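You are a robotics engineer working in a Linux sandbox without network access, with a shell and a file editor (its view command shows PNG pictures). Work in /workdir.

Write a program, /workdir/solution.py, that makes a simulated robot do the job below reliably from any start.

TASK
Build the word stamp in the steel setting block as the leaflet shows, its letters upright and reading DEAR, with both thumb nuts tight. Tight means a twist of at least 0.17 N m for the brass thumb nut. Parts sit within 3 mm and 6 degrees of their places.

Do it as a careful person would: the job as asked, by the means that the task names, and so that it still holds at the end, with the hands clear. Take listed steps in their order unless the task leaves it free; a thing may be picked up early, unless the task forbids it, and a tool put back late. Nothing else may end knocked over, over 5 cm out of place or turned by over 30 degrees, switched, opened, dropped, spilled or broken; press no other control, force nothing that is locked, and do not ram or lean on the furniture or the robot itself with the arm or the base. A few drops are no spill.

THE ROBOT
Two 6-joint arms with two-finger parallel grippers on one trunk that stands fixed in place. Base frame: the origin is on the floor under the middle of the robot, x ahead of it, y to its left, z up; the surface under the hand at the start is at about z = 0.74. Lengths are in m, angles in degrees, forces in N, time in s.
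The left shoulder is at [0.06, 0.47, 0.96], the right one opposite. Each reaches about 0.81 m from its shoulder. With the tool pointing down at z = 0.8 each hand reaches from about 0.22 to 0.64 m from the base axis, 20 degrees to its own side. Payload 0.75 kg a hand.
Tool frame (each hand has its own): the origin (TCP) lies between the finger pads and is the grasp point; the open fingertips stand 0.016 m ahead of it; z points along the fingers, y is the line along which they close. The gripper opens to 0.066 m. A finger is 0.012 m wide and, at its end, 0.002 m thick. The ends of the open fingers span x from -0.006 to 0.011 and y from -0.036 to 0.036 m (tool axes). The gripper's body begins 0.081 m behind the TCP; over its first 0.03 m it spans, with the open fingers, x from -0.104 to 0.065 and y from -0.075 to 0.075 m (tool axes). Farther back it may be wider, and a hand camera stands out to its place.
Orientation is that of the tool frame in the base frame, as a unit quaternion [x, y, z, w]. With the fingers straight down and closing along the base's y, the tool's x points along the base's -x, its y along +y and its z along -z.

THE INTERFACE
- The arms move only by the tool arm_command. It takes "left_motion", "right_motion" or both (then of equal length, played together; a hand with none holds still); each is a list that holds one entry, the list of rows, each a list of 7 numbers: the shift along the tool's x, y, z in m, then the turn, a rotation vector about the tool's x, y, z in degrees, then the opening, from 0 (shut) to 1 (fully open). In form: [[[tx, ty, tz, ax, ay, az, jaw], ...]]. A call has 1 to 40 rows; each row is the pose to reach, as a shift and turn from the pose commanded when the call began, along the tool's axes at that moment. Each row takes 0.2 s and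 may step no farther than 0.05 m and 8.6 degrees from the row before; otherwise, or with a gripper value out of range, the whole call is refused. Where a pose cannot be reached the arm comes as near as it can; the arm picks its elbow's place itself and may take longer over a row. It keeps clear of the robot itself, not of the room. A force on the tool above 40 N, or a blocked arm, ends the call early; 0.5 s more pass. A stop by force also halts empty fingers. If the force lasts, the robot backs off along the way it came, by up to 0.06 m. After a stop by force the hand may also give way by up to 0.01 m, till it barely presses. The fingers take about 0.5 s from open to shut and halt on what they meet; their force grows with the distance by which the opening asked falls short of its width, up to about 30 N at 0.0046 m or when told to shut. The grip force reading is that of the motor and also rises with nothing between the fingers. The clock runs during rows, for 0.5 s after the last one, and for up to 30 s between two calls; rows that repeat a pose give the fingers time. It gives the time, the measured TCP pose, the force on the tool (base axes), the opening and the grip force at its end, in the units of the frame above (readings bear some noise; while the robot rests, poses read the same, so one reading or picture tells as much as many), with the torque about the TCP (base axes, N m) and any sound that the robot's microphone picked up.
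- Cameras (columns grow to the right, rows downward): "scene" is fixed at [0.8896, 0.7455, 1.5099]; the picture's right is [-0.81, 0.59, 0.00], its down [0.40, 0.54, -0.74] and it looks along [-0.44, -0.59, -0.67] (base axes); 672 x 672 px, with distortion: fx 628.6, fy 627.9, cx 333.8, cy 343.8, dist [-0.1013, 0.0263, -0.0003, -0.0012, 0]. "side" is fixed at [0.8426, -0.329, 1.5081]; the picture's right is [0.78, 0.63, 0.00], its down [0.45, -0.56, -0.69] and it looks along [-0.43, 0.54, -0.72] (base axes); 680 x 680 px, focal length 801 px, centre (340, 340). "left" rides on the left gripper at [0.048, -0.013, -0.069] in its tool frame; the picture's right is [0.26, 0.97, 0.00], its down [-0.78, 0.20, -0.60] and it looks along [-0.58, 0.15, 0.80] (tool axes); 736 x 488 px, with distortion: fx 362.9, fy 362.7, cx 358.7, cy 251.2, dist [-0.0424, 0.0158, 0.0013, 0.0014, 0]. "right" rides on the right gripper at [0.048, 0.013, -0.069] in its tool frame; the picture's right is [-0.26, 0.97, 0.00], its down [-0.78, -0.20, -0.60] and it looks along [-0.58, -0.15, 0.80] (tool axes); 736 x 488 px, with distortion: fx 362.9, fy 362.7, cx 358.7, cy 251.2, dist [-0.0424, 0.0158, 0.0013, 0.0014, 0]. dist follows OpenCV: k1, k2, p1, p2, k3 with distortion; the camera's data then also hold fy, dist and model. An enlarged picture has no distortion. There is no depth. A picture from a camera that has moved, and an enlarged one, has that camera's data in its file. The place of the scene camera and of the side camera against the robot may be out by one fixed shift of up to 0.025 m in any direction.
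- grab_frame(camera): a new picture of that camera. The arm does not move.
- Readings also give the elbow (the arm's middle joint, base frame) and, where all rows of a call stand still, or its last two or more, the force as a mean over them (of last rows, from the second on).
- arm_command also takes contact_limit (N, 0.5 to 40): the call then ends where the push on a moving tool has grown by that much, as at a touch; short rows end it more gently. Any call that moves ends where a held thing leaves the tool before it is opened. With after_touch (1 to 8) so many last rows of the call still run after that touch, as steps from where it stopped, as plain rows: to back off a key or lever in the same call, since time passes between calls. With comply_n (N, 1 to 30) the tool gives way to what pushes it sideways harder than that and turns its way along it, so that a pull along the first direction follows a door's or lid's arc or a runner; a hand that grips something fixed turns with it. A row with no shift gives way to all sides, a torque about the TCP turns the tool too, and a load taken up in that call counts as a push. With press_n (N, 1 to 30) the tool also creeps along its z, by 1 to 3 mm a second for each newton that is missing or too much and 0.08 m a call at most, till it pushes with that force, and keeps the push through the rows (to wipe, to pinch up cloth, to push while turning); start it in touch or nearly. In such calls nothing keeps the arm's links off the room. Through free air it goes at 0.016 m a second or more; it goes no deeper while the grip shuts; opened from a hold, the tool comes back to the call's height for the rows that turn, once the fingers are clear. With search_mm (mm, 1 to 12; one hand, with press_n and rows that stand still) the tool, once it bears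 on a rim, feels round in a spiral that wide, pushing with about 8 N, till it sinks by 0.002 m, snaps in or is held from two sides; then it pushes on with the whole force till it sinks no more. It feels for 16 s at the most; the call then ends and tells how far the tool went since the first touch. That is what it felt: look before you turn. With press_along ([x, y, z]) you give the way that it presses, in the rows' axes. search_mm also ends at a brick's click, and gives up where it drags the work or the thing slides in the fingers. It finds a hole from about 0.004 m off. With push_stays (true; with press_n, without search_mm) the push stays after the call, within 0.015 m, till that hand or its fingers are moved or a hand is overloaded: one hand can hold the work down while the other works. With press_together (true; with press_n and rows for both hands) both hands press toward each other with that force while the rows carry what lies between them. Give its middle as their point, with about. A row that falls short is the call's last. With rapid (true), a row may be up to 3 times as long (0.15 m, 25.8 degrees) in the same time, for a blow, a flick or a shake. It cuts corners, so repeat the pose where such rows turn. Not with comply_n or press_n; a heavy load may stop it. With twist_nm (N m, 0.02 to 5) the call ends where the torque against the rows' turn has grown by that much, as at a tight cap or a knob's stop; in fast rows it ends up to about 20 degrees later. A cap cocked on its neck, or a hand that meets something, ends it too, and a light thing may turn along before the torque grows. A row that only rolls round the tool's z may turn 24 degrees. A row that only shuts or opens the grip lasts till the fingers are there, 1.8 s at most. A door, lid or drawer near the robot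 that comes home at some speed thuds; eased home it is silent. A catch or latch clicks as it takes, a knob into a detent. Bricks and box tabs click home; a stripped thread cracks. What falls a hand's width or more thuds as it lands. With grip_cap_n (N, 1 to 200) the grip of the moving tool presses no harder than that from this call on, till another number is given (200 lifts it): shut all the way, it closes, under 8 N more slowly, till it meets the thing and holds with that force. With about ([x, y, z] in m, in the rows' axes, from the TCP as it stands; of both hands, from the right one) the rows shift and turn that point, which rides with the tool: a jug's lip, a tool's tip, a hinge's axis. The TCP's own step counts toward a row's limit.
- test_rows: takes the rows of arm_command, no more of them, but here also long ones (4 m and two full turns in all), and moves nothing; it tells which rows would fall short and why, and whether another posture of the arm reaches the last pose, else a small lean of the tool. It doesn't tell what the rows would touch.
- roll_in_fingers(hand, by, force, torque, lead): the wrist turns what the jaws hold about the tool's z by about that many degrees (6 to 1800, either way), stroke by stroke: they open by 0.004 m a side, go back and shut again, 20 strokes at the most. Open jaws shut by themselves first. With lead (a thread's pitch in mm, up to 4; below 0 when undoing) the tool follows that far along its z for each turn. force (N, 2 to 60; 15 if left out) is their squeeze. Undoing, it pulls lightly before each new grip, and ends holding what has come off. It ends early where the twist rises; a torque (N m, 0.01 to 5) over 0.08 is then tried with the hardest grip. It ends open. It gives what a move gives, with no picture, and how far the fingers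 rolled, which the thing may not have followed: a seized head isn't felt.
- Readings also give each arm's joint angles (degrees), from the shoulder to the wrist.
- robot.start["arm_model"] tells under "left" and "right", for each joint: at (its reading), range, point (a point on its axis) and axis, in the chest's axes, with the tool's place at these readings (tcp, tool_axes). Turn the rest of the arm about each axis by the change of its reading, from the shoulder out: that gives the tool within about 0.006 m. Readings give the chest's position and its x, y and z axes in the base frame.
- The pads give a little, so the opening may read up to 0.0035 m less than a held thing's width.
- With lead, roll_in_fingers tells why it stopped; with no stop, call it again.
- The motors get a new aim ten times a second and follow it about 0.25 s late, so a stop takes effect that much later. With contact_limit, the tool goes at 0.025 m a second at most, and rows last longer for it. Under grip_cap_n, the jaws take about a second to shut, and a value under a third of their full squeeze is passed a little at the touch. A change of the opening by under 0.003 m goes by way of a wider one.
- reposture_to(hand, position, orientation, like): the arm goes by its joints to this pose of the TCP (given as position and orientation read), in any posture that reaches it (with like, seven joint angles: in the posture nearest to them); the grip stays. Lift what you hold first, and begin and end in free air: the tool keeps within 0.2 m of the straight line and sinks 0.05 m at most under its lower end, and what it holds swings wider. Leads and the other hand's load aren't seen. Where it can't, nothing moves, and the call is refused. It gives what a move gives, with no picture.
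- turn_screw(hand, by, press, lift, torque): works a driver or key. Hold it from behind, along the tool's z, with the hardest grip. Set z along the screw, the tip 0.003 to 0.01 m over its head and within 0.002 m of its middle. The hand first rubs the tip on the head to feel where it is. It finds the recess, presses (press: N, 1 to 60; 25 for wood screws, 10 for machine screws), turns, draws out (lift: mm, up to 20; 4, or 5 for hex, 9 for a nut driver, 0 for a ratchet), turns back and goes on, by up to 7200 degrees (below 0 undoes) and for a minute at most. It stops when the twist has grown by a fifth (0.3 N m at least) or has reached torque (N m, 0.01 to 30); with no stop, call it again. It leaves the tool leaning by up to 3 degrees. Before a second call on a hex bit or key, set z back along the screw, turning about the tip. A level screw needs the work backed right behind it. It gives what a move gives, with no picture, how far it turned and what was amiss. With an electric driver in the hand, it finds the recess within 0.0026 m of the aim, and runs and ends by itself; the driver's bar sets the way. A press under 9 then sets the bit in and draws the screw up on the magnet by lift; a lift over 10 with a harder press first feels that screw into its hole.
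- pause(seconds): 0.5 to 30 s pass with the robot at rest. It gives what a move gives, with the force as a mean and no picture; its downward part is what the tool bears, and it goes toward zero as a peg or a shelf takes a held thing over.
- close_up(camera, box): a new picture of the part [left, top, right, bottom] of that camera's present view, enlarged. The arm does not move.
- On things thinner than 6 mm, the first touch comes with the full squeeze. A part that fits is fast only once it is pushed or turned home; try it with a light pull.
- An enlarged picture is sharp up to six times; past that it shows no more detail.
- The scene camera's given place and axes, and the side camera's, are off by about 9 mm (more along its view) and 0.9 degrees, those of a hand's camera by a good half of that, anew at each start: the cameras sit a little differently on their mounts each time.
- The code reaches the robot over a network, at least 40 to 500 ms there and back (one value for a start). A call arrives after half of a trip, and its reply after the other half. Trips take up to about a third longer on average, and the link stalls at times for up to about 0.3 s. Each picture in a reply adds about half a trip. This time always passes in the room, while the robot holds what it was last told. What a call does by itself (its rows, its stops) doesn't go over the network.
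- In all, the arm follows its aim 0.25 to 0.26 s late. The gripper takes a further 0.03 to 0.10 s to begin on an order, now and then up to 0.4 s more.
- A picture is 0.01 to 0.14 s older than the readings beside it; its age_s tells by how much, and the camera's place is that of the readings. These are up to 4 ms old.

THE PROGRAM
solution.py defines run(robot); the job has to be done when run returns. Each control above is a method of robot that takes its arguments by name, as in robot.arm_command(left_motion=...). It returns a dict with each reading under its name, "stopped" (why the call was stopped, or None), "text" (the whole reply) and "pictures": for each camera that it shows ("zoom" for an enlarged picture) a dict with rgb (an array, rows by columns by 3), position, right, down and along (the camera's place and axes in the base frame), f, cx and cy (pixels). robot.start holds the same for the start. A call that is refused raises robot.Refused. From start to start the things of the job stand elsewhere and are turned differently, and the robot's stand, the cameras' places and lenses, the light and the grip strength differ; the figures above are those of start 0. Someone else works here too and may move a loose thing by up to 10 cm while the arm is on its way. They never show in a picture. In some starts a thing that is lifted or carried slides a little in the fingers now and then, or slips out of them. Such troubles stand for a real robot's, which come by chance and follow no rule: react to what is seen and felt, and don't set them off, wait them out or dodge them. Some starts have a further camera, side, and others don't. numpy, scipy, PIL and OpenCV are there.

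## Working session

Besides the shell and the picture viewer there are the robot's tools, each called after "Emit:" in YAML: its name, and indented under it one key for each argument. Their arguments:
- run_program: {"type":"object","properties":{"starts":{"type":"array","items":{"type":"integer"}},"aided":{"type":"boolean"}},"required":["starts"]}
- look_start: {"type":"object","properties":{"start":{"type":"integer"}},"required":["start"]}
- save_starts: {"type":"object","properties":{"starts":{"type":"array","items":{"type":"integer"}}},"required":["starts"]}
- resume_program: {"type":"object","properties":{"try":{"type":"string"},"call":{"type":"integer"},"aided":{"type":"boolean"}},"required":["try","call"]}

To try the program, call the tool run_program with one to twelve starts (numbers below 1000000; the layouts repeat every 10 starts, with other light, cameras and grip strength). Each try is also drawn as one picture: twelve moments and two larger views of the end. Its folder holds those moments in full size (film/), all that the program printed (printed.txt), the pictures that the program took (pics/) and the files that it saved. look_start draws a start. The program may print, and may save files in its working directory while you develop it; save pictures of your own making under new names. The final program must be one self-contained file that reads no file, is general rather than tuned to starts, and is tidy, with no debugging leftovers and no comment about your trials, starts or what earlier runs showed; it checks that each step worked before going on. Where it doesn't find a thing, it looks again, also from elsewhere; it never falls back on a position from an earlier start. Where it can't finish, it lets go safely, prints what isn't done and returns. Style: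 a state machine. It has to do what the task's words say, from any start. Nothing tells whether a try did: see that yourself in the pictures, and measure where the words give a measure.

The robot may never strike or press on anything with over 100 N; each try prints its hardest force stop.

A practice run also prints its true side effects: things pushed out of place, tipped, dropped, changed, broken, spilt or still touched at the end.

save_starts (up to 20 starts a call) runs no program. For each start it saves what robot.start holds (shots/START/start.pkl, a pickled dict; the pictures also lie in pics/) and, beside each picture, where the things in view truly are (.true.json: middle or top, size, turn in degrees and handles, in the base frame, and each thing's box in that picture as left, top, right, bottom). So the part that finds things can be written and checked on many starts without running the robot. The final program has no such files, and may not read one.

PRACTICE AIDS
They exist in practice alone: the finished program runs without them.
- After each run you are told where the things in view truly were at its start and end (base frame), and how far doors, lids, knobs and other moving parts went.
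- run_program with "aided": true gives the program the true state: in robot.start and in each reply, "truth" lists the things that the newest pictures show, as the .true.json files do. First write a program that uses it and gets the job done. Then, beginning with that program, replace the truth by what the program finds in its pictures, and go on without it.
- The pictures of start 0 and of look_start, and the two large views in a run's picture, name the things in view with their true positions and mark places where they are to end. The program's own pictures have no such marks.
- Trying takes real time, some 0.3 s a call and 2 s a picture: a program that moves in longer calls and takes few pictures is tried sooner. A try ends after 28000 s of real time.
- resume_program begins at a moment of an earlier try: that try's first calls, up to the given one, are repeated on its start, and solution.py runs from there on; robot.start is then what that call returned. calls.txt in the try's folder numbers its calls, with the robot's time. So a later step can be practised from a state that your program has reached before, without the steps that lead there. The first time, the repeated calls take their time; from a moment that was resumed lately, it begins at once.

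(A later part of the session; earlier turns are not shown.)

```bash
cd /workdir; cat src/i_*.py
```

```text
# ---------------------------------------------------------------- skills

PARKING = {'left': hanging((0.27, 0.36, 1.1), -15), 'right': hanging((0.28, -0.34, 1.07), 15)}
HUBS = {'left': (0.35, 0.08), 'right': (0.35, -0.1)}
TOUCH = 7.0
BITE, SNUG, FIRM, TIGHT = 0.1, 0.14, 0.2, 0.27
FREE_TURNS, SPARE_GAP, PRESS = 5.2, 2.3 * MM, 3 * MM
STANDING, SET_DOWN, DRAGGED = (spread((mm, mm, 0.1), (0.1, 0.1, mm)) for mm in (6, 2.5, 1.5))
IN_FINGERS, ASKEW, ALONG_STUD = spread(2, 5), spread(5, 10), spread((0, 0, 2), 0)


def raised(place, height):
    return shift(z=height) @ place


class Hands:
    """What the arms do with the parts, guided by the hand cameras."""

    def __init__(self, robot, parts):
        self.parts, self.arms = parts, {side: Arm(robot, side) for side in SIDES}
        self.eyes = Eyes(parts)
        self.gauged, self.parked, self.lost, self.turns = set(), set(), {}, {}

    @property
    def belief(self):
        for side, arm in self.arms.items():
            if self.eyes.belief.joints.get(side) is not arm.q:
                self.eyes.belief.arm_at(side, arm.q)
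        return self.eyes.belief

    def held(self, side):
        return next((part for part in self.parts if self.belief.support.get(part) == side), None)

    def load(self, side):
        """Points all over what a hand holds, in its tool frame."""
        part = self.held(side)
        if part is None:
            return np.zeros((0, 3))
        return apply(self.belief.between(side, part)[0], Solid(part.look.corners).skin(8 * MM))

    def room(self, but=()):
        carried = [part for side in SIDES if self.held(side) for part in self.eyes.riders(self.held(side))]
        return Room(self.belief, self.parts, list(but) + carried)

    def lose(self, part):
        """Notes that a part has to be sought near where it was. One that carries others keeps its last pose."""
        self.lost[part] = self.belief.place(part)[:3, 3]
        if len(self.eyes.riders(part)) == 1:
            self.forget(part)

    def forget(self, part):
        self.belief.forget(part)
        part.assume(0)

    # ---- going about

    def path(self, side, tools, start=None):
        path = [self.arms[side].q if start is None else start]
        for tool in tools:
            path += line(SIDES[side], path[-1], self.belief.readings_for(side, tool))
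        return path[1:]

    @staticmethod
    def check(side, stopped):
        if stopped:
            raise Trouble(f'the {side} arm was stopped: {stopped}')

    def go(self, side, *tools):
        self.check(side, self.arms[side].follow(self.path(side, tools)))

    def travel(self, side, goal):
        """Takes the hand up, over and down to goal, as low as the things on the way allow."""
        for other in SIDES:
            if other != side:
                self.park(other)
        self.parked.discard(side)
        self.check(side, self.arms[side].follow(*self.route(side, goal)))

    def route(self, side, goal):
        arm, room, load, start = self.arms[side], self.room(), self.load(side), self.belief.place(side)
        lowest = np.vstack([load, (0, 0, FINGERTIP * MM)])
        floor = CLUTTER_Z + max(-(lowest @ tool[2, :3]).min() for tool in (start, goal))
        for height in floor + np.array([0, 0.025, 0.05, 0.09, 0.15, 0.27]):
            up, over = (raised(tool, max(0.0, height - tool[2, 3])) for tool in (start, goal))
            hub = [pose(tool[:3, :3], (*HUBS[side], tool[2, 3])) for tool in (up, over)]
            for stops in ([over], hub + [over]):
                rise = self.path(side, [up])
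                across = self.path(side, stops, rise[-1])
                if room.passes(side, across, max(arm.opening, arm.jaw), load):
                    return rise, across, self.path(side, [goal], across[-1])
        raise Trouble(f'there is no free way for the {side} hand')

    def park(self, side):
        if side not in self.parked:
            self.check(side, self.arms[side].follow(*self.route(side, PARKING[side])))
            self.parked.add(side)

    def rise(self):
        """Takes both hands straight up, over everything, and then to their parking places."""
        for arm in self.arms.values():
            arm.anchor(joints_for(arm.sign, raised(arm.tool, max(0.0, 1.07 - arm.tool[2, 3]))))
        for side in sorted(SIDES, key=lambda side: -abs(self.arms[side].tool[1, 3])):
            self.arms[side].anchor(joints_for(SIDES[side], PARKING[side]))
            self.parked.add(side)

    def withdraw(self, side):
        """Lifts a hand clear of its work; it opens fully unless it holds a part."""
        arm = self.arms[side]
        self.go(side, raised(self.belief.place(side), 0.05))
        if not self.held(side):
            arm.grip(FULL_OPENING)
        arm.anchor(arm.q)

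    def back_off(self, side):
        """Takes a hand out of whatever it was doing; it keeps only a part that it still holds."""
        arm = self.arms[side]
        if self.held(side) and arm.opening < 4 * MM:
            self.lose(self.held(side))
        if not self.held(side):
            arm.grip(arm.opening + 2 * PICK_GAP)
        self.withdraw(side)

    # ---- looking

    def look(self, side):
        arm = self.arms[side]
        self.eyes.show(side, arm.picture(), arm.q, arm.opening)
        if not self.held(side) and side not in self.gauged and self.eyes.gauge_fingers():
            self.gauged.add(side)

    def track(self, part, least=0.3):
        """Updates a part from the last picture; if it should show there and doesn't, it is sought farther off."""
        eyes, support = self.eyes, self.belief.support[part]
        if support == TABLE:
            return eyes.track(part, STANDING, least) or eyes.find(part, around(self.belief.place(part)[:, 3], 0.12))
        if support in SIDES:
            return eyes.track(part, IN_FINGERS, least) or eyes.track(part, ASKEW)
        return eyes.confirm(part, least)

    def confirm_all(self, but=()):
        """Sharpens the belief on the resting parts; returns the loose ones that should show but are not to be seen."""
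        resting = [part for part in self.parts[:-1]
                   if part not in but and self.belief.knows(part) and self.belief.support[part] not in SIDES]
        return [part for part in resting if not self.eyes.confirm(part) and self.belief.support[part] == TABLE
                and self.eyes.in_view(part) and not self.track(part)]

    def sight_anew(self, side, part, least=0.3):
        """Looks at a part and what it rests on; tells whether it still is about where it was believed to be."""
        before, stack = self.belief.place(part), self.belief.stack(part)
        self.look(side)
        if self.held(side):
            self.track(self.held(side))
        self.confirm_all(but=stack)
        if not any([self.track(each, least) for each in stack]):
            self.lose(stack[0])
            raise Trouble(f'the {stack[0]} is not where it was')
        moved = step_of(inv(before) @ self.belief.place(part))
        return np.linalg.norm(moved[:3]) < 0.012 and np.degrees(np.linalg.norm(moved[3:])) < 12

    # ---- fine moves

    def offset(self, key, goal):
        """The shift and turn, in base axes, that take a hand or what it holds to goal."""
        now = self.belief.place(key)
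        return goal[:3, 3] - now[:3, 3], rotvec(goal @ inv(now))

    def tool_for(self, side, key, goal):
        """The tool pose that brings key, the hand or what it holds, to goal."""
        return goal @ self.belief.between(key, side)[0]

    def centre(self, side, key, goal, tolerance):
        """Trims the wrist till key will pass through goal when the shoulder alone lowers the arm."""
        arm = self.arms[side]
        for _ in range(4):
            way, twist = self.offset(key, goal)
            rates = jacobian(arm.sign, arm.q)
            rates[:3] += np.cross(rates[3:].T, self.belief.between(side, key)[0][:3, 3] @ arm.tool[:3, :3].T).T
            change = np.linalg.solve(rates[[0, 1, 2, 5]][:, [1, 3, 4, 5]], np.r_[way, twist[2]])[1:]
            miss = np.linalg.norm(rates[:2, 3:] @ change)
            if (miss < tolerance and abs(np.degrees(change[2])) < 0.45) or way[2] > -2 * MM:
                return
            self.check(side, arm.trim(np.clip(np.degrees(change), -4, 4)))

    def lower(self, side, key, goal, straight_from, beyond=0.0):
        """Lowers key to goal, or beyond it, till it meets something; tells how far over goal it ends."""
        for _ in range(30):
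            height = -self.offset(key, goal)[0][2]
            if height + beyond < 0.8 * MM or self.arms[side].push > TOUCH:
                break
            straight = height < straight_from
            self.check(side, self.arms[side].sink(min(height + beyond, (3.0 if straight else 1.8) * MM), straight))
        return height

    # ---- pick and place

    def reach(self, move):
        """Brings the open fingers round the part; False if it has moved so that a new plan is needed."""
        part, side, hold, arm = move.part, move.side, move.hold, self.arms[move.side]
        self.travel(side, raised(self.belief.place(part) @ hold.tool, 0.06))
        if not self.sight_anew(side, part):
            return False
        self.eyes.map_table()
        arm.jaw = min(hold.width + 2 * PICK_GAP, FULL_OPENING)
        self.go(side, *(raised(self.belief.place(part) @ hold.tool, height) for height in (0.045, 0.02)))
        if not self.sight_anew(side, part):
            self.withdraw(side)
            return False
        goal = self.belief.place(part) @ hold.tool
        self.go(side, raised(goal, 0.006))
        self.centre(side, side, goal, 0.9 * MM)
        self.lower(side, side, goal, 0, beyond=-1.2 * MM)
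        if np.abs(self.offset(side, goal)[0]).max() > 4.5 * MM:
            raise Trouble(f'the fingers do not get down to the {part}')
        return True

    def pinch(self, move):
        arm = self.arms[move.side]
        arm.grip(0)
        if not -4.5 * MM < arm.opening - move.hold.width < 2 * MM:
            raise Trouble(f'the fingers closed to {arm.opening / MM:.1f} mm on the {move.part}')

    def grasp(self, move):
        """Closes the fingers on the part, which from then on goes with the hand."""
        try:
            self.pinch(move)
        except Trouble:
            self.lose(move.part)
            raise
        slid = step_of(self.belief.between(move.side, move.part)[0] @ move.hold.tool) * (1, 0, 1, 0, 1, 0)
        place = pose_of(slid) @ inv(move.hold.tool)
        carry = adjoint(inv(place))
        self.belief.seat(move.part, move.side, place, carry @ spread((0.8, 0.4, 0.8), (1, 1, 0.8)) @ carry.T)

    def check_held(self, move):
        if self.arms[move.side].opening < move.hold.width - 6 * MM:
            self.lose(move.part)
            raise Trouble(f'the {move.part} has left the fingers')

    def goal(self, move):
        return self.belief.place(move.support) @ move.place

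    def height(self, move):
        """How far the part is over its goal."""
        return -self.offset(move.part, self.goal(move))[0][2]

    def over_goal(self, move, height):
        """The tool pose at which the held part is this high over its goal."""
        return self.tool_for(move.side, move.part, raised(self.goal(move), height))

    def let_go(self, move):
        arm = self.arms[move.side]
        arm.relax()
        arm.grip(move.hold.width + 2 * LEAVE_GAP)
        self.withdraw(move.side)

    def set_down(self, move):
        """Stands the held part on its spot of the table; False if that has been taken meanwhile."""
        self.travel(move.side, self.over_goal(move, 0.04))
        self.check_held(move)
        self.look(move.side)
        self.confirm_all()
        self.track(move.part)
        if self.room().gap(apply(self.goal(move), move.part.look.corners)) < 8 * MM:
            return False
        self.go(move.side, self.over_goal(move, 0.004))
        self.lower(move.side, move.part, self.goal(move), np.inf, beyond=4 * MM)
        self.check_held(move)
        place = self.belief.between(TABLE, move.part)[0]
        self.belief.seat(move.part, TABLE, shift(*place[:2, 3]) @ turn('z', yaw_of(place)), SET_DOWN)
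        self.let_go(move)
        return True

    def vantage(self, move):
        """A tool pose near the goal from which the held part hides least of what it goes into."""
        over, room, arm = self.over_goal(move, move.part.mouth + 0.027), self.room(), self.arms[move.side]
        load, options = self.load(move.side), [(0.5, over)]
        for x, y, z in itertools.product((0, -0.03, 0.03, 0.06), (0, -0.03, 0.03, -0.055, 0.055), (0, 0.025)):
            way = over[:3, :2] @ (x, y)
            tool = shift(*way[:2], z) @ over
            if room.arm_cost(move.side, tool) < 3 and (x == y == 0 or room.passes(
                    move.side, [self.belief.readings_for(move.side, tool)], arm.opening, load)):
                options.append((self.eyes.doubt(move.support, move.side, tool) + 0.002 * np.hypot(x, y), tool))
        return cheapest(options)[0][1]

    def sight_fit(self, move):
        """Looks at the held part and at the little that shows of its seat."""
        self.check_held(move)
        self.look(move.side)
        self.track(move.part)
        for other in self.eyes.riders(self.belief.stack(move.support)[0]):
            self.eyes.confirm(other, least=0.04)

    def insert(self, move, depth, seeks):
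        """Lowers the held part into its seat; tells whether it got to within depth of it."""
        part, side = move.part, move.side
        self.go(side, self.over_goal(move, part.mouth + 0.024), self.over_goal(move, part.mouth + 0.009))
        self.sight_fit(move)
        self.centre(side, part, raised(self.goal(move), part.mouth), 0.7 * MM)
        self.lower(side, part, self.goal(move), part.mouth - 2 * MM, beyond=3 * MM)
        for _ in range(seeks):
            if self.height(move) > depth:
                self.arms[side].seek(-self.belief.place(side)[2, :3])
        self.check_held(move)
        if self.height(move) > depth:
            self.sight_fit(move)
        self.belief.loosen(self.belief.stack(move.support)[0], DRAGGED)
        return self.height(move) < depth and np.linalg.norm(self.offset(part, self.goal(move))[0][:2]) < 6 * MM

    def draw(self, move, way):
        """Pulls the block along way by the frame in its pocket."""
        side, arm, block = move.side, self.arms[move.side], move.support
        self.pinch(move)
        start = self.belief.place(side)
        tools = [shift(*share * way - PRESS * UP) @ start for share in np.linspace(0, 1.05, 6)]
        stopped = arm.haul(self.path(side, tools))
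        gone = (self.belief.place(side) - start)[:2, 3]
        self.belief.nudge(block, shift(*gone) @ self.belief.place(block), SET_DOWN)
        self.check(side, stopped)
        self.let_go(move)

    # ---- screwing

    def sector(self, move):
        return self.room([move.part]).sector(move.side, self.goal(move), move.hold)

    def astray(self, move):
        """How far (mm) the nut lies from its place between the fingers, along the tool's axes."""
        return (self.belief.between(move.side, move.part)[0] - inv(move.hold.tool))[:3, 3] / MM

    def roll(self, move, level, stops, free, **options):
        """Rolls the hand round the stud through these angles of the last joint, as for a nut this high over its seat.

        Tells why it was stopped, if it was.
        """
        side, arm, nut = move.side, self.arms[move.side], raised(self.goal(move), level)
        angles = [arm.aim[5] - arm.bias[5]]
        for stop in stops:
            angles += list(np.linspace(angles[-1], stop, int(abs(stop - angles[-1]) / 20) + 2)[1:])
        tools = rolled(self.belief, side, nut, move.hold, angles)
        return arm.roll([self.belief.readings_for(side, tool) for tool in tools], free, **options)

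    def wind_back(self, move, first, last):
        """Opens the fingers a little and brings them round the nut to where a stroke begins."""
        side, arm, stops, seen = move.side, self.arms[move.side], [first], []
        arm.grip(move.hold.width + 2 * STROKE_GAP)
        for _ in range(6):
            self.check(side, self.roll(move, self.height(move), stops, True))
            if abs(self.astray(move)[2]) < 3.5:
                self.look(side)
                self.confirm_all(but=[move.part])
                seen.append(self.eyes.track(move.part, ALONG_STUD))
                x, y, z = self.astray(move)
                if seen[-1] and -2.2 < x < 3 and abs(y) < 2.5 and -3 < z < 4:
                    return
            stops = [first + np.clip(last - first, -50, 50), first]
        if seen and not any(seen):
            self.lose(move.part)
        raise Trouble(f'the fingers do not come to rest round the {move.part}')

    def level(self, move):
        """The height over its seat of a nut that lay just right in the fingers as they are now."""
        return self.height(move) + self.astray(move)[2] * MM

    def stroke(self, move, level, angle, **options):
        """Turns the gripped nut on till the last joint is at angle; tells whether a twist stopped it short."""
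        arm = self.arms[move.side]
        before, stopped = arm.q[5], self.roll(move, level, [angle], False, **options)
        turns = abs(arm.q[5] - before) / 360
        self.turns[move.part] = self.turns.get(move.part, 0.0) + turns
        lower = np.clip(self.height(move) + 0.5 * MM, 0, turns * THREAD_PITCH * MM)
        self.belief.nudge(move.part, raised(self.belief.place(move.part), -lower), spread((0, 0, 0.15 * turns), 0))
        if np.linalg.norm(self.astray(move)[:2]) > 7 or 'torque' not in (stopped or 'torque'):
            raise Trouble(f'the hand was pushed off the {move.part}')
        return bool(stopped)

    def start_thread(self, move):
        """Turns the held nut on the end of its thread, so that it takes."""
        self.belief.seat(move.part, move.support, raised(move.place, THREAD_LENGTH * MM), move.part.play)
        self.turns[move.part] = 0.0
        self.stroke(move, self.level(move) - PRESS, self.sector(move)[1], twist_nm=SNUG)

    def spare(self, move):
        """How far (degrees) the nut surely turns before it meets the plate, by the count of its turns or by sight."""
        seen = (self.height(move) - SPARE_GAP) / (THREAD_PITCH * MM)
        return 360 * max(FREE_TURNS - self.turns.get(move.part, 0.0), seen)

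    def run_down(self, move):
        """Spins the nut down till it is just short of the plate, or till it is stiff in two strokes running."""
        (first, last), stiff = self.sector(move), 0
        for _ in range(int(360 * (THREAD_LENGTH / THREAD_PITCH + 4) / abs(last - first)) + 3):
            if self.spare(move) < 60 or stiff > 1:
                return
            self.wind_back(move, first, last)
            self.pinch(move)
            end = first + np.sign(last - first) * np.clip(self.spare(move), 0, abs(last - first))
            stopped = self.stroke(move, self.level(move) - PRESS, end, twist_nm=SNUG)
            stiff = stiff + 1 if stopped or self.arms[move.side].torque > FIRM else 0
        raise Trouble(f'the {move.part} does not come down')

    def tighten(self, move, twist):
        """Turns the nut on till it takes this twist, or is firm and slips in the pads; tells how far it ran loose.

        The twists are readings, which exceed the true ones by the wrist's friction of about 0.025 N m.
        """
        arm, (first, last), loose = self.arms[move.side], self.sector(move), 0
        for _ in range(int(360 * 3.5 / abs(last - first)) + 1):
            self.wind_back(move, first, last)
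            self.pinch(move)
            level, felt, firm_at = self.level(move) - PRESS / 3, [], []
            while abs(last - arm.q[5]) > 6 and np.linalg.norm(self.astray(move)[:2]) < 4.5:
                step = 6 if len(felt) < 2 or max(felt[-2:]) > BITE else 18
                self.stroke(move, level, arm.aim[5] + np.clip(last - arm.aim[5], -step, step))
                felt.append(arm.torque)
                loose += step * (arm.torque < SNUG)
                if arm.torque > FIRM:
                    firm_at.append(self.astray(move)[:2])
                slips = len(firm_at) > 1 and np.linalg.norm(firm_at[-1] - firm_at[0]) > 2
                if arm.torque > twist or len(firm_at) > 5 or slips:
                    self.belief.loosen(self.belief.stack(move.part)[0], DRAGGED)
                    return loose
        raise Trouble(f'the {move.part} does not take a twist of {twist} N m')
```

```bash
cd /workdir; cat src/g_*.py src/h_*.py
```

```text
# ---------------------------------------------------------------- moving

PLAY = np.array([0.12, 0.72, 0.33, 0.09, 0.1, 0.22])
FULL_OPENING = 0.066


class Trouble(Exception):
    """A step didn't work as it should."""


def held_up(sign, q):
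    """The aim at which the joints, were they free of friction, would sag to q."""
    reach = np.linalg.norm((links(sign, q)[2][:3, 3] - shoulder_of(sign))[:2])
    return q - (0, 1.8 * reach, 0.45, 0, 0, 0)


def line(sign, start, end, step=0.02):
    """Joint angles along the straight way from start to end, with the wrist kept within its range."""
    a, b = tool_at(sign, start)[:3, 3], tool_at(sign, end)[:3, 3]
    count = int(max(np.linalg.norm(b - a) / step, np.abs(end - start).max() / (step * 400))) + 1
    shares = np.arange(1, count) / count
    return [joints_for(sign, pose(tool_at(sign, start + s * (end - start))[:3, :3], a + s * (b - a)))
            for s in shares] + [end]


class Arm:
    """One arm, led joint by joint so that its sag and the play of its friction are made up for."""

    def __init__(self, robot, side):
        self.robot, self.side, self.sign = robot, side, SIDES[side]
        self.jaw = FULL_OPENING
        self.read(robot.start)
        self.lost_aim()

    def read(self, reply):
        side = self.side
        self.reply = reply
        self.tool = pose(Rotation.from_quat(reply[side + '_orientation']).as_matrix(), reply[side + '_position'])
        self.q = joints_for(self.sign, self.tool)
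        self.opening = reply[side + '_gripper_width']
        self.push = reply.get(side + '_mean force', reply[side + '_ft_force'])[2]
        self.torque = -np.dot(reply[side + '_wrist_torque'], self.tool[:3, 2])

    def call(self, control, **arguments):
        try:
            self.read(getattr(self.robot, control)(**arguments))
        except self.robot.Refused as refusal:
            raise Trouble(f'{control} was refused: {refusal}')
        return self.reply

    def rows(self, steps, **options):
        """Plays rows given as poses from the present aim; tells why they were stopped, if they were."""
        jaw = float(np.clip(self.jaw / FULL_OPENING, 0, 1))
        rows = [[*step[:3].tolist(), *np.degrees(step[3:]).tolist(), jaw] for step in steps]
        stopped = self.call('arm_command', **{self.side + '_motion': [rows]}, **options)['stopped']
        if stopped:
            self.lost_aim()
        return stopped

    def anchor(self, q):
        """Goes to joint angles q through free air, after which the aim is known exactly."""
        aim = held_up(self.sign, q)
        tool = tool_at(self.sign, aim)
        self.call('reposture_to', hand=self.side, position=tool[:3, 3].tolist(),
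                  orientation=Rotation.from_matrix(tool[:3, :3]).as_quat().tolist(),
                  like=np.insert(q, 2, 0.0).tolist())
        self.aim, self.bias, self.way = aim, np.zeros(6), np.sign(q - self.q)

    def lost_aim(self):
        """After the robot has moved its aim by itself, the arm has sagged as far under it as friction lets it."""
        self.way = np.array([0.0, 1.0, 1.0, 0.0, 0.0, 0.0])
        self.aim, self.bias = held_up(self.sign, self.q) + self.way * PLAY, np.zeros(6)

    def visit(self, aims, **options):
        """Plays one row for each of these nearby aims; tells why it was stopped, if it was."""
        back = inv(tool_at(self.sign, self.aim))
        before, stopped = self.q, self.rows([step_of(back @ tool_at(self.sign, aim)) for aim in aims], **options)
        if not stopped:
            self.aim = aims[-1]
            self.way = np.where(np.abs(self.q - before) > 0.15, np.sign(self.q - before), self.way)
        return stopped

    def trim(self, change):
        """Turns the wrist's three joints a little. They stick in small moves, so they are shaken loose first."""
        wanted, aim = self.q[3:] + change, self.aim.copy()
        moved = np.abs(change) > (0.07, 0.07, 0.25)
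        aim[3:] = np.where(moved, wanted, self.q[3:]) + self.bias[3:]
        shaken = aim - np.r_[0, 0, 0, 1.0 * moved]
        stopped = self.visit([shaken, shaken, aim, aim])
        self.bias[3:] += 0.5 * moved * np.clip(wanted - self.q[3:], -0.5, 0.5)
        return stopped

    def sink(self, drop, straight):
        """Lowers the aim by the shoulder alone, or straight down with the wrist's help."""
        rates, change = jacobian(self.sign, self.q), np.zeros(6)
        joints, axes = ([1, 3, 4], [0, 1, 2]) if straight else ([1], [2])
        change[joints] = np.degrees(np.linalg.solve(rates[axes][:, joints], -drop * UP[axes]))
        return self.visit([self.aim + change * share for share in (0.5, 1, 1, 1)])

    def seek(self, down):
        """Presses along down (tool axes) and feels round for the hole that the held part is to sink into."""
        self.rows([np.zeros(6)] * 5, press_n=6, search_mm=3, press_along=down.tolist())
        self.lost_aim()

    def haul(self, path):
        """Leads the arm slowly along a path against a load, whose drag must not count toward the bias."""
        bias = self.bias.copy()
        stopped = self.follow(path, pace=0.12)
        self.bias = bias
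        return stopped

    def relax(self):
        """Takes the aim back to where the arm is, so that it no longer pulls or presses."""
        return self.visit(list(np.linspace(self.aim, held_up(self.sign, self.q) + self.bias, 4)[1:]))

    def roll(self, path, free, **options):
        """Plays a path that mainly turns the last joint; a free hand shows how far its aim is out.

        That shakes all joints but the shoulder loose, so elbow and wrist make up for where it sticks.
        """
        rates, fix = jacobian(self.sign, self.q)[:3], np.zeros(6)
        fix[2:5] = np.linalg.solve(rates[:, 2:5], rates[:, 1] * np.clip(path[0][1] - self.q[1], -PLAY[1], PLAY[1]))
        stopped = self.visit([held_up(self.sign, q) + self.bias + fix for q in path[:1] + path + path[-1:]], **options)
        if free and not stopped:
            miss = path[-1] + fix - self.q
            miss[1] -= np.clip(miss[1], -PLAY[1], PLAY[1])
            self.bias[:5] += 0.5 * np.clip(miss[:5], -1, 1)
        return stopped

    def follow(self, *legs, pace=1.0):
        """Leads the arm along paths of joint readings, halting between them; tells why it was stopped, if it was."""
        aims, turning_point = [self.aim], self.q.copy()
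        led = np.zeros(6, bool)
        for leg in legs:
            marks = aims[-1:]
            for q in leg:
                moved = np.abs(q - turning_point) > 0.03
                self.way = np.where(moved, np.sign(q - turning_point), self.way)
                turning_point = np.where(moved, q, turning_point)
                led |= moved
                aim = held_up(self.sign, q) + self.bias + self.way * PLAY
                marks += line(self.sign, marks[-1], np.where(led, aim, self.aim), 0.04)
            aims += self.paced(marks, pace) + marks[-1:]
        aims += aims[-1:]
        while len(aims) > 1:
            back = inv(tool_at(self.sign, aims[0]))
            steps = [step_of(back @ tool_at(self.sign, aim)) for aim in aims[1:41]]
            count = next((i for i, step in enumerate(steps) if np.linalg.norm(step[3:]) > 2.8), len(steps))
            stopped = self.rows(steps[:count])
            if stopped:
                return stopped
            aims = aims[count:]
            self.aim = aims[0]
        short = step_of(inv(self.tool) @ tool_at(self.sign, legs[-1][-1]))
        if np.linalg.norm(short[:3]) > 0.03 or np.degrees(np.linalg.norm(short[3:])) > 10:
            self.lost_aim()
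            return 'it fell short'
        self.bias += 0.4 * led * np.clip(legs[-1][-1] - self.q, -1, 1)
        return None

    def paced(self, aims, pace):
        """The aims as rows of an even pace that starts and ends gently."""
        tools = [tool_at(self.sign, aim) for aim in aims]
        steps = [step_of(inv(a) @ b) for a, b in zip(tools, tools[1:])]
        costs = [max(np.linalg.norm(s[:3]) / 0.035, np.degrees(np.linalg.norm(s[3:])) / 7.5) + 1e-6 for s in steps]
        marks = np.r_[0, np.cumsum(costs)] / pace
        times = np.linspace(0, 1, int(1.3 * marks[-1] + 1.5 * np.sqrt(marks[-1])) + 2)[1:]
        along = marks[-1] * (0.5 * times + 0.5 * times ** 2 * (3 - 2 * times))
        return list(np.array([np.interp(along, marks, joint) for joint in np.array(aims).T]).T)

    def grip(self, opening):
        self.jaw = min(opening, FULL_OPENING)
        self.rows([np.zeros(6)] * 3)

    def picture(self):
        return Picture(self.robot.grab_frame(camera=self.side)['pictures'][self.side])


# ---------------------------------------------------------------- planning

REACH, STUD_REACH, EASY_REACH, STEADY_REACH = 0.6, 0.594, 0.585, 0.57
CLUTTER_Z = TABLE_Z + 0.04
FAR_X, FAR_Z = 0.585, 0.935
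TRUNK_X, TRUNK_Z = 0.185, 0.85
PICK_GAP, LEAVE_GAP, STROKE_GAP = 6 * MM, 3 * MM, 4 * MM
RELAY_COST = 1.5
LONGEST_DRAW = 0.04
FINGERS = np.vstack([solid.skin(spacing * MM) for solid, spacing in zip(fingers_shape(MM).solids, (5, 9, 5, 9))])
BULK = np.vstack([solid.skin(16 * MM) for solid in (
    box(-34, 28, -75, 75, -111, -81), box(-27, 29, -55, 55, -81, -62), box(-115, -34, -28, 28, -150, -90),
    box(28, 72, -40, 40, -111, -58), drum(0, (-240, 40), (-111, 40)))])


def at_trunk(points):
    return np.any((points[:, 0] < TRUNK_X) & (points[:, 2] < TRUNK_Z))


class Move:
    """One piece of handling: a part, the hand and its hold, and the place on a support where it is to go."""

    def __init__(self, part, side, hold, support, place):
        self.part, self.side, self.hold, self.support, self.place = part, side, hold, support, place


class Room:
    """Tells where a hand may be, among the known things other than the ones left out."""

    def __init__(self, belief, parts, but=()):
        self.belief, self.bodies = belief, []
        for part in parts:
            if part not in but and belief.knows(part):
                back = inv(belief.place(part))
                self.bodies += [(solid, back, part.look.berth) for solid in part.look.bulk]

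    def gap(self, points):
        """How far the points keep from the things; more than 0.03 m counts as far."""
        least, middle = 1.0, points.mean(axis=0)
        radius = np.linalg.norm(points - middle, axis=1).max() + 0.03
        for solid, back, berth in self.bodies:
            if solid.distance(apply(back, middle)) < radius:
                local = apply(back, points)
                near = np.all((local > solid.low - 0.03) & (local < solid.high + 0.03), axis=1)
                if near.any():
                    least = min(least, solid.distance(local[near]).min() - berth)
        return least

    def stretch(self, side, tool):
        """How far the wrist is from the shoulder at this tool pose."""
        return np.linalg.norm(apply(tool, (0, 0, -HAND)) - apply(self.belief.stand(side), shoulder_of(SIDES[side])))

    def arm_cost(self, side, tool):
        """How awkward this tool pose is for the arm and the body of the hand; inf where it can't be."""
        far, bulk = self.stretch(side, tool), apply(tool, BULK)
        lowest = bulk[:, 2].min()
        if far > REACH or lowest < TABLE_Z + 0.015 or at_trunk(bulk):
            return np.inf
        q = self.belief.readings_for(side, tool)
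        if np.any(q < LIMITS[:, 0] + 6) or np.any(q > LIMITS[:, 1] - 6) or q[4] < 15:
            return np.inf
        _, elbow, wrist, _ = links(SIDES[side], q)
        gap = min(self.gap(bulk), self.gap(np.linspace(elbow[:3, 3], wrist[:3, 3], 12) - 0.04 * UP))
        if gap < 4 * MM:
            return np.inf
        beyond = max(0.0, bulk[bulk[:, 2] < FAR_Z, 0].max(initial=0) - FAR_X)
        return (100 * max(0.0, far - EASY_REACH) + 80 * max(0.0, 0.016 - gap) + (150 * beyond) ** 2
                + 100 * max(0.0, TABLE_Z + 0.03 - lowest) + angle_between(tool[:3, 2], -UP) ** 2 / 800)

    def finger_gap(self, tool, opening):
        points = FINGERS.copy()
        points[:, 1] += np.sign(points[:, 1]) * opening / 2
        return self.gap(apply(tool, points))

    def cost(self, side, at, hold, gap):
        """How awkward it is to have a hold on a part at this pose, with the fingers gap away from it."""
        tool = at @ hold.tool
        cost = self.arm_cost(side, tool)
        if cost == np.inf:
            return cost
        free = self.finger_gap(shift(z=2.5 * MM) @ tool, min(hold.width + 2 * gap, FULL_OPENING))
        return np.inf if free < 0 else cost + 200 * max(0.0, 3 * MM - free)

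    def passes(self, side, path, opening, load):
        """Whether the hand and its load (points in the tool frame) get along a path of joint readings."""
        for q in path:
            tool = self.belief.tool(side, q)
            bulk = apply(tool, BULK)
            if abs(q[5]) > LIMITS[5, 1] or self.gap(bulk) < 4 * MM or self.finger_gap(tool, opening) < 8 * MM:
                return False
            if np.any((bulk[:, 0] > FAR_X + 0.015) & (bulk[:, 2] < FAR_Z)) or at_trunk(bulk):
                return False
            if len(load) and self.gap(apply(tool, load)) < 12 * MM:
                return False
        return True

    def sector(self, side, nut, hold):
        """The last joint's angles at which a clockwise stroke through this hold on a nut may begin and end."""
        middle, ends = self.belief.readings_for(side, nut @ hold.tool)[5], []
        for way in (SIDES[side], -SIDES[side]):
            angles = np.arange(middle, 163 * way, 10 * way)
            tools = rolled(self.belief, side, nut, hold, angles[1:])
            free = itertools.takewhile(lambda tool: self.arm_cost(side, tool) < 4, tools)
            ends.append(middle + 10 * way * len(list(free)))
        return ends


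def rolled(belief, side, nut, hold, angles):
    """The tool poses of a hold on a nut that is turned till the last joint reads these angles."""
    middle = belief.readings_for(side, nut @ hold.tool)[5]
    return [nut @ turn('z', SIDES[side] * (angle - middle)) @ hold.tool for angle in angles]


def cheapest(options):
    """Of options (cost, ...) the possible ones, the cheapest first."""
    return sorted((option for option in options if option[0] < np.inf), key=lambda option: option[0])


def cheapest_at(room, options, at, gap):
    """The cheapest of options (cost, side, hold) once the part stands at this pose."""
    best = np.inf, None, None
    for cost, side, hold in options[:40]:
        if cost < best[0]:
            cost += room.cost(side, at @ hold.tipped, hold, gap)
            best = min(best, (cost, side, hold), key=lambda option: option[0])
    return best


def holds_on(room, part):
    """The ways (cost, side, hold) to take a part where it stands, the cheapest first."""
    place = room.belief.place(part)
    return cheapest((hold.cost + room.cost(side, place, hold, PICK_GAP), side, hold)
                    for side, hold in itertools.product(SIDES, part.holds))


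def plan_move(room, part, picks, support, seats, spots, misses):
    """The next move that brings a part to one of its seats on support, or to a spot from where it can go on.

    Each miss of the seat with the present hold speaks for setting the part down and taking it anew.
    """
    under = room.belief.place(support)
    ends = {(side, hold): min(((room.cost(side, under @ seat, hold, LEAVE_GAP), seat) for seat in seats),
                              key=lambda option: option[0])
            for side, hold in itertools.product(SIDES, part.holds) if hold.final}
    best, move = np.inf, None
    for cost, side, hold in picks:
        cost += 0.6 * misses + (ends[side, hold][0] if hold.final else np.inf)
        if cost < best:
            best, move = cost, Move(part, side, hold, support, ends[side, hold][1])
    lasts = cheapest((hold.cost + cost, side, hold) for (side, hold), (cost, _) in ends.items())
    if not picks or not lasts:
        return None
    for spot in spots:
        if RELAY_COST + picks[0][0] + lasts[0][0] > best - 0.05:
            break
        cost, side, hold = cheapest_at(room, picks, spot, LEAVE_GAP)
        if RELAY_COST + cost + lasts[0][0] < best:
            cost += RELAY_COST + cheapest_at(room, lasts, spot, PICK_GAP)[0]
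            if cost < best:
                best, move = cost, Move(part, side, hold, TABLE, inv(room.belief.place(TABLE)) @ spot)
    return move


def plan_setting_down(room, part, picks, spots):
    """The cheapest move that brings a part to one of the first spots that will do."""
    options = ((*cheapest_at(room, picks, spot, LEAVE_GAP), spot) for spot in spots)
    options = cheapest(itertools.islice((option for option in options if option[0] < np.inf), 24))
    return next((Move(part, side, hold, TABLE, inv(room.belief.place(TABLE)) @ spot @ hold.tipped)
                 for _, side, hold, spot in options), None)


def plan_screwing(room, nut, frame, seat):
    """The hand and hold that give the longest strokes on a nut that is on its stud."""
    place, options = room.belief.place(frame) @ seat, []
    for side, hold in itertools.product(SIDES, nut.holds):
        cost = room.cost(side, place, hold, PICK_GAP) if hold.final else np.inf
        if cost < 4:
            options.append((cost + 300 / (np.ptp(room.sector(side, place, hold)) + 10), side, hold))
    return next((Move(nut, side, hold, frame, seat) for _, side, hold in cheapest(options)), None)


def stud_stretch(room, block):
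    """With the block at this pose, how far the nearer arm has to stretch for the farther stud."""
    top = (POCKET_FLOOR + NUT_SEAT + FINGERTIP + NUT_TOP / 2) * MM
    tools = [hanging(apply(block, (end * STUD_X * MM, 0, top)), 0) for end in (-1, 1)]
    return max(min(room.stretch(side, tool) for side in SIDES) for tool in tools)


def draws_of(eyes, room, block, side):
    """The draws (cost, way) of the block over the table that an arm can make. It is stiff only toward its shoulder."""
    place = room.belief.place(block)
    heading = unit((shoulder_of(SIDES[side]) - place[:3, 3]) * (1, 1, 0))
    rim = apply(place, [np.add(a, share * np.subtract(b, a)) * MM
                        for a, b in rectangle(160, 62, 8) for share in np.linspace(0, 1, 20)])
    cost = 0.03
    for length in np.arange(0.012, 0.11, 0.004):
        ahead = rim + heading * (length + 4 * MM)
        if room.gap(ahead) < 3 * MM:
            return
        cost += 0.01 * np.mean(~eyes.at_cells(eyes.bare, ahead))
        yield cost + 0.5 * length, length * heading


def plan_draw(eyes, room, block, sides, drawn):
    """The hand and the way of the next draw that brings the block's studs to where the arms are steady.

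    drawn is the way that the block has been drawn so far. The way is nought where no draw is worth it.
    """
    options = []
    for draws in itertools.product(*([(0.0, np.zeros(3)), *draws_of(eyes, room, block, side)] for side in sides)):
        costs, ways = zip(*draws)
        far = stud_stretch(room, shift(*sum(ways)) @ room.belief.place(block))
        cost = (sum(costs) + 5 * max(0.0, far - STEADY_REACH) + 30 * max(0.0, far - STUD_REACH)
                + 10 * max(0.0, np.linalg.norm(drawn + sum(ways)) - LONGEST_DRAW))
        longer = np.linalg.norm(ways, axis=1).argmax()
        options.append((cost, sides[longer], ways[longer]))
    return cheapest(options)[0][1:]


def free_spots(eyes, room, part):
    """Poses on the bare table, in reach of both hands where possible, at which the part has room to stand."""
    space = cv2.distanceTransform(np.pad(eyes.bare, 1).astype(np.uint8), cv2.DIST_L2, 5)[1:-1, 1:-1] * CELL
    corners = np.vstack([look.corners for look, _ in part.postures[:part.posture + 1]])
    length, width = np.ptp(corners[:, :2], axis=0)
    spine = np.linspace(-1, 1, 7)[:, None] * (max(length - width, 0) / 2, 0, 0)
    xs, ys = np.meshgrid(np.arange(0.28, 0.5, 0.02), np.arange(-0.12, 0.3, 0.02))
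    places = sorted(zip(xs.ravel(), ys.ravel()), key=lambda at: np.hypot(at[0] - 0.33, at[1]))
    table, taken = room.belief.place(TABLE)[2, 3], []
    for x, y in places:
        if len(taken) >= 12 or any(np.hypot(x - a, y - b) < 0.03 for a, b in taken):
            continue
        for yaw in range(0, 360 if part.posture else max(part.look.period, 90), 30):
            spot = shift(x, y, table) @ turn('z', yaw)
            if (eyes.at_cells(space, apply(spot, spine)).min() > width / 2 + 0.012
                    and room.gap(apply(spot, np.vstack([corners, spine]))) > 0.015):
                taken += [(x, y)] * ((x, y) not in taken)
                yield spot
```

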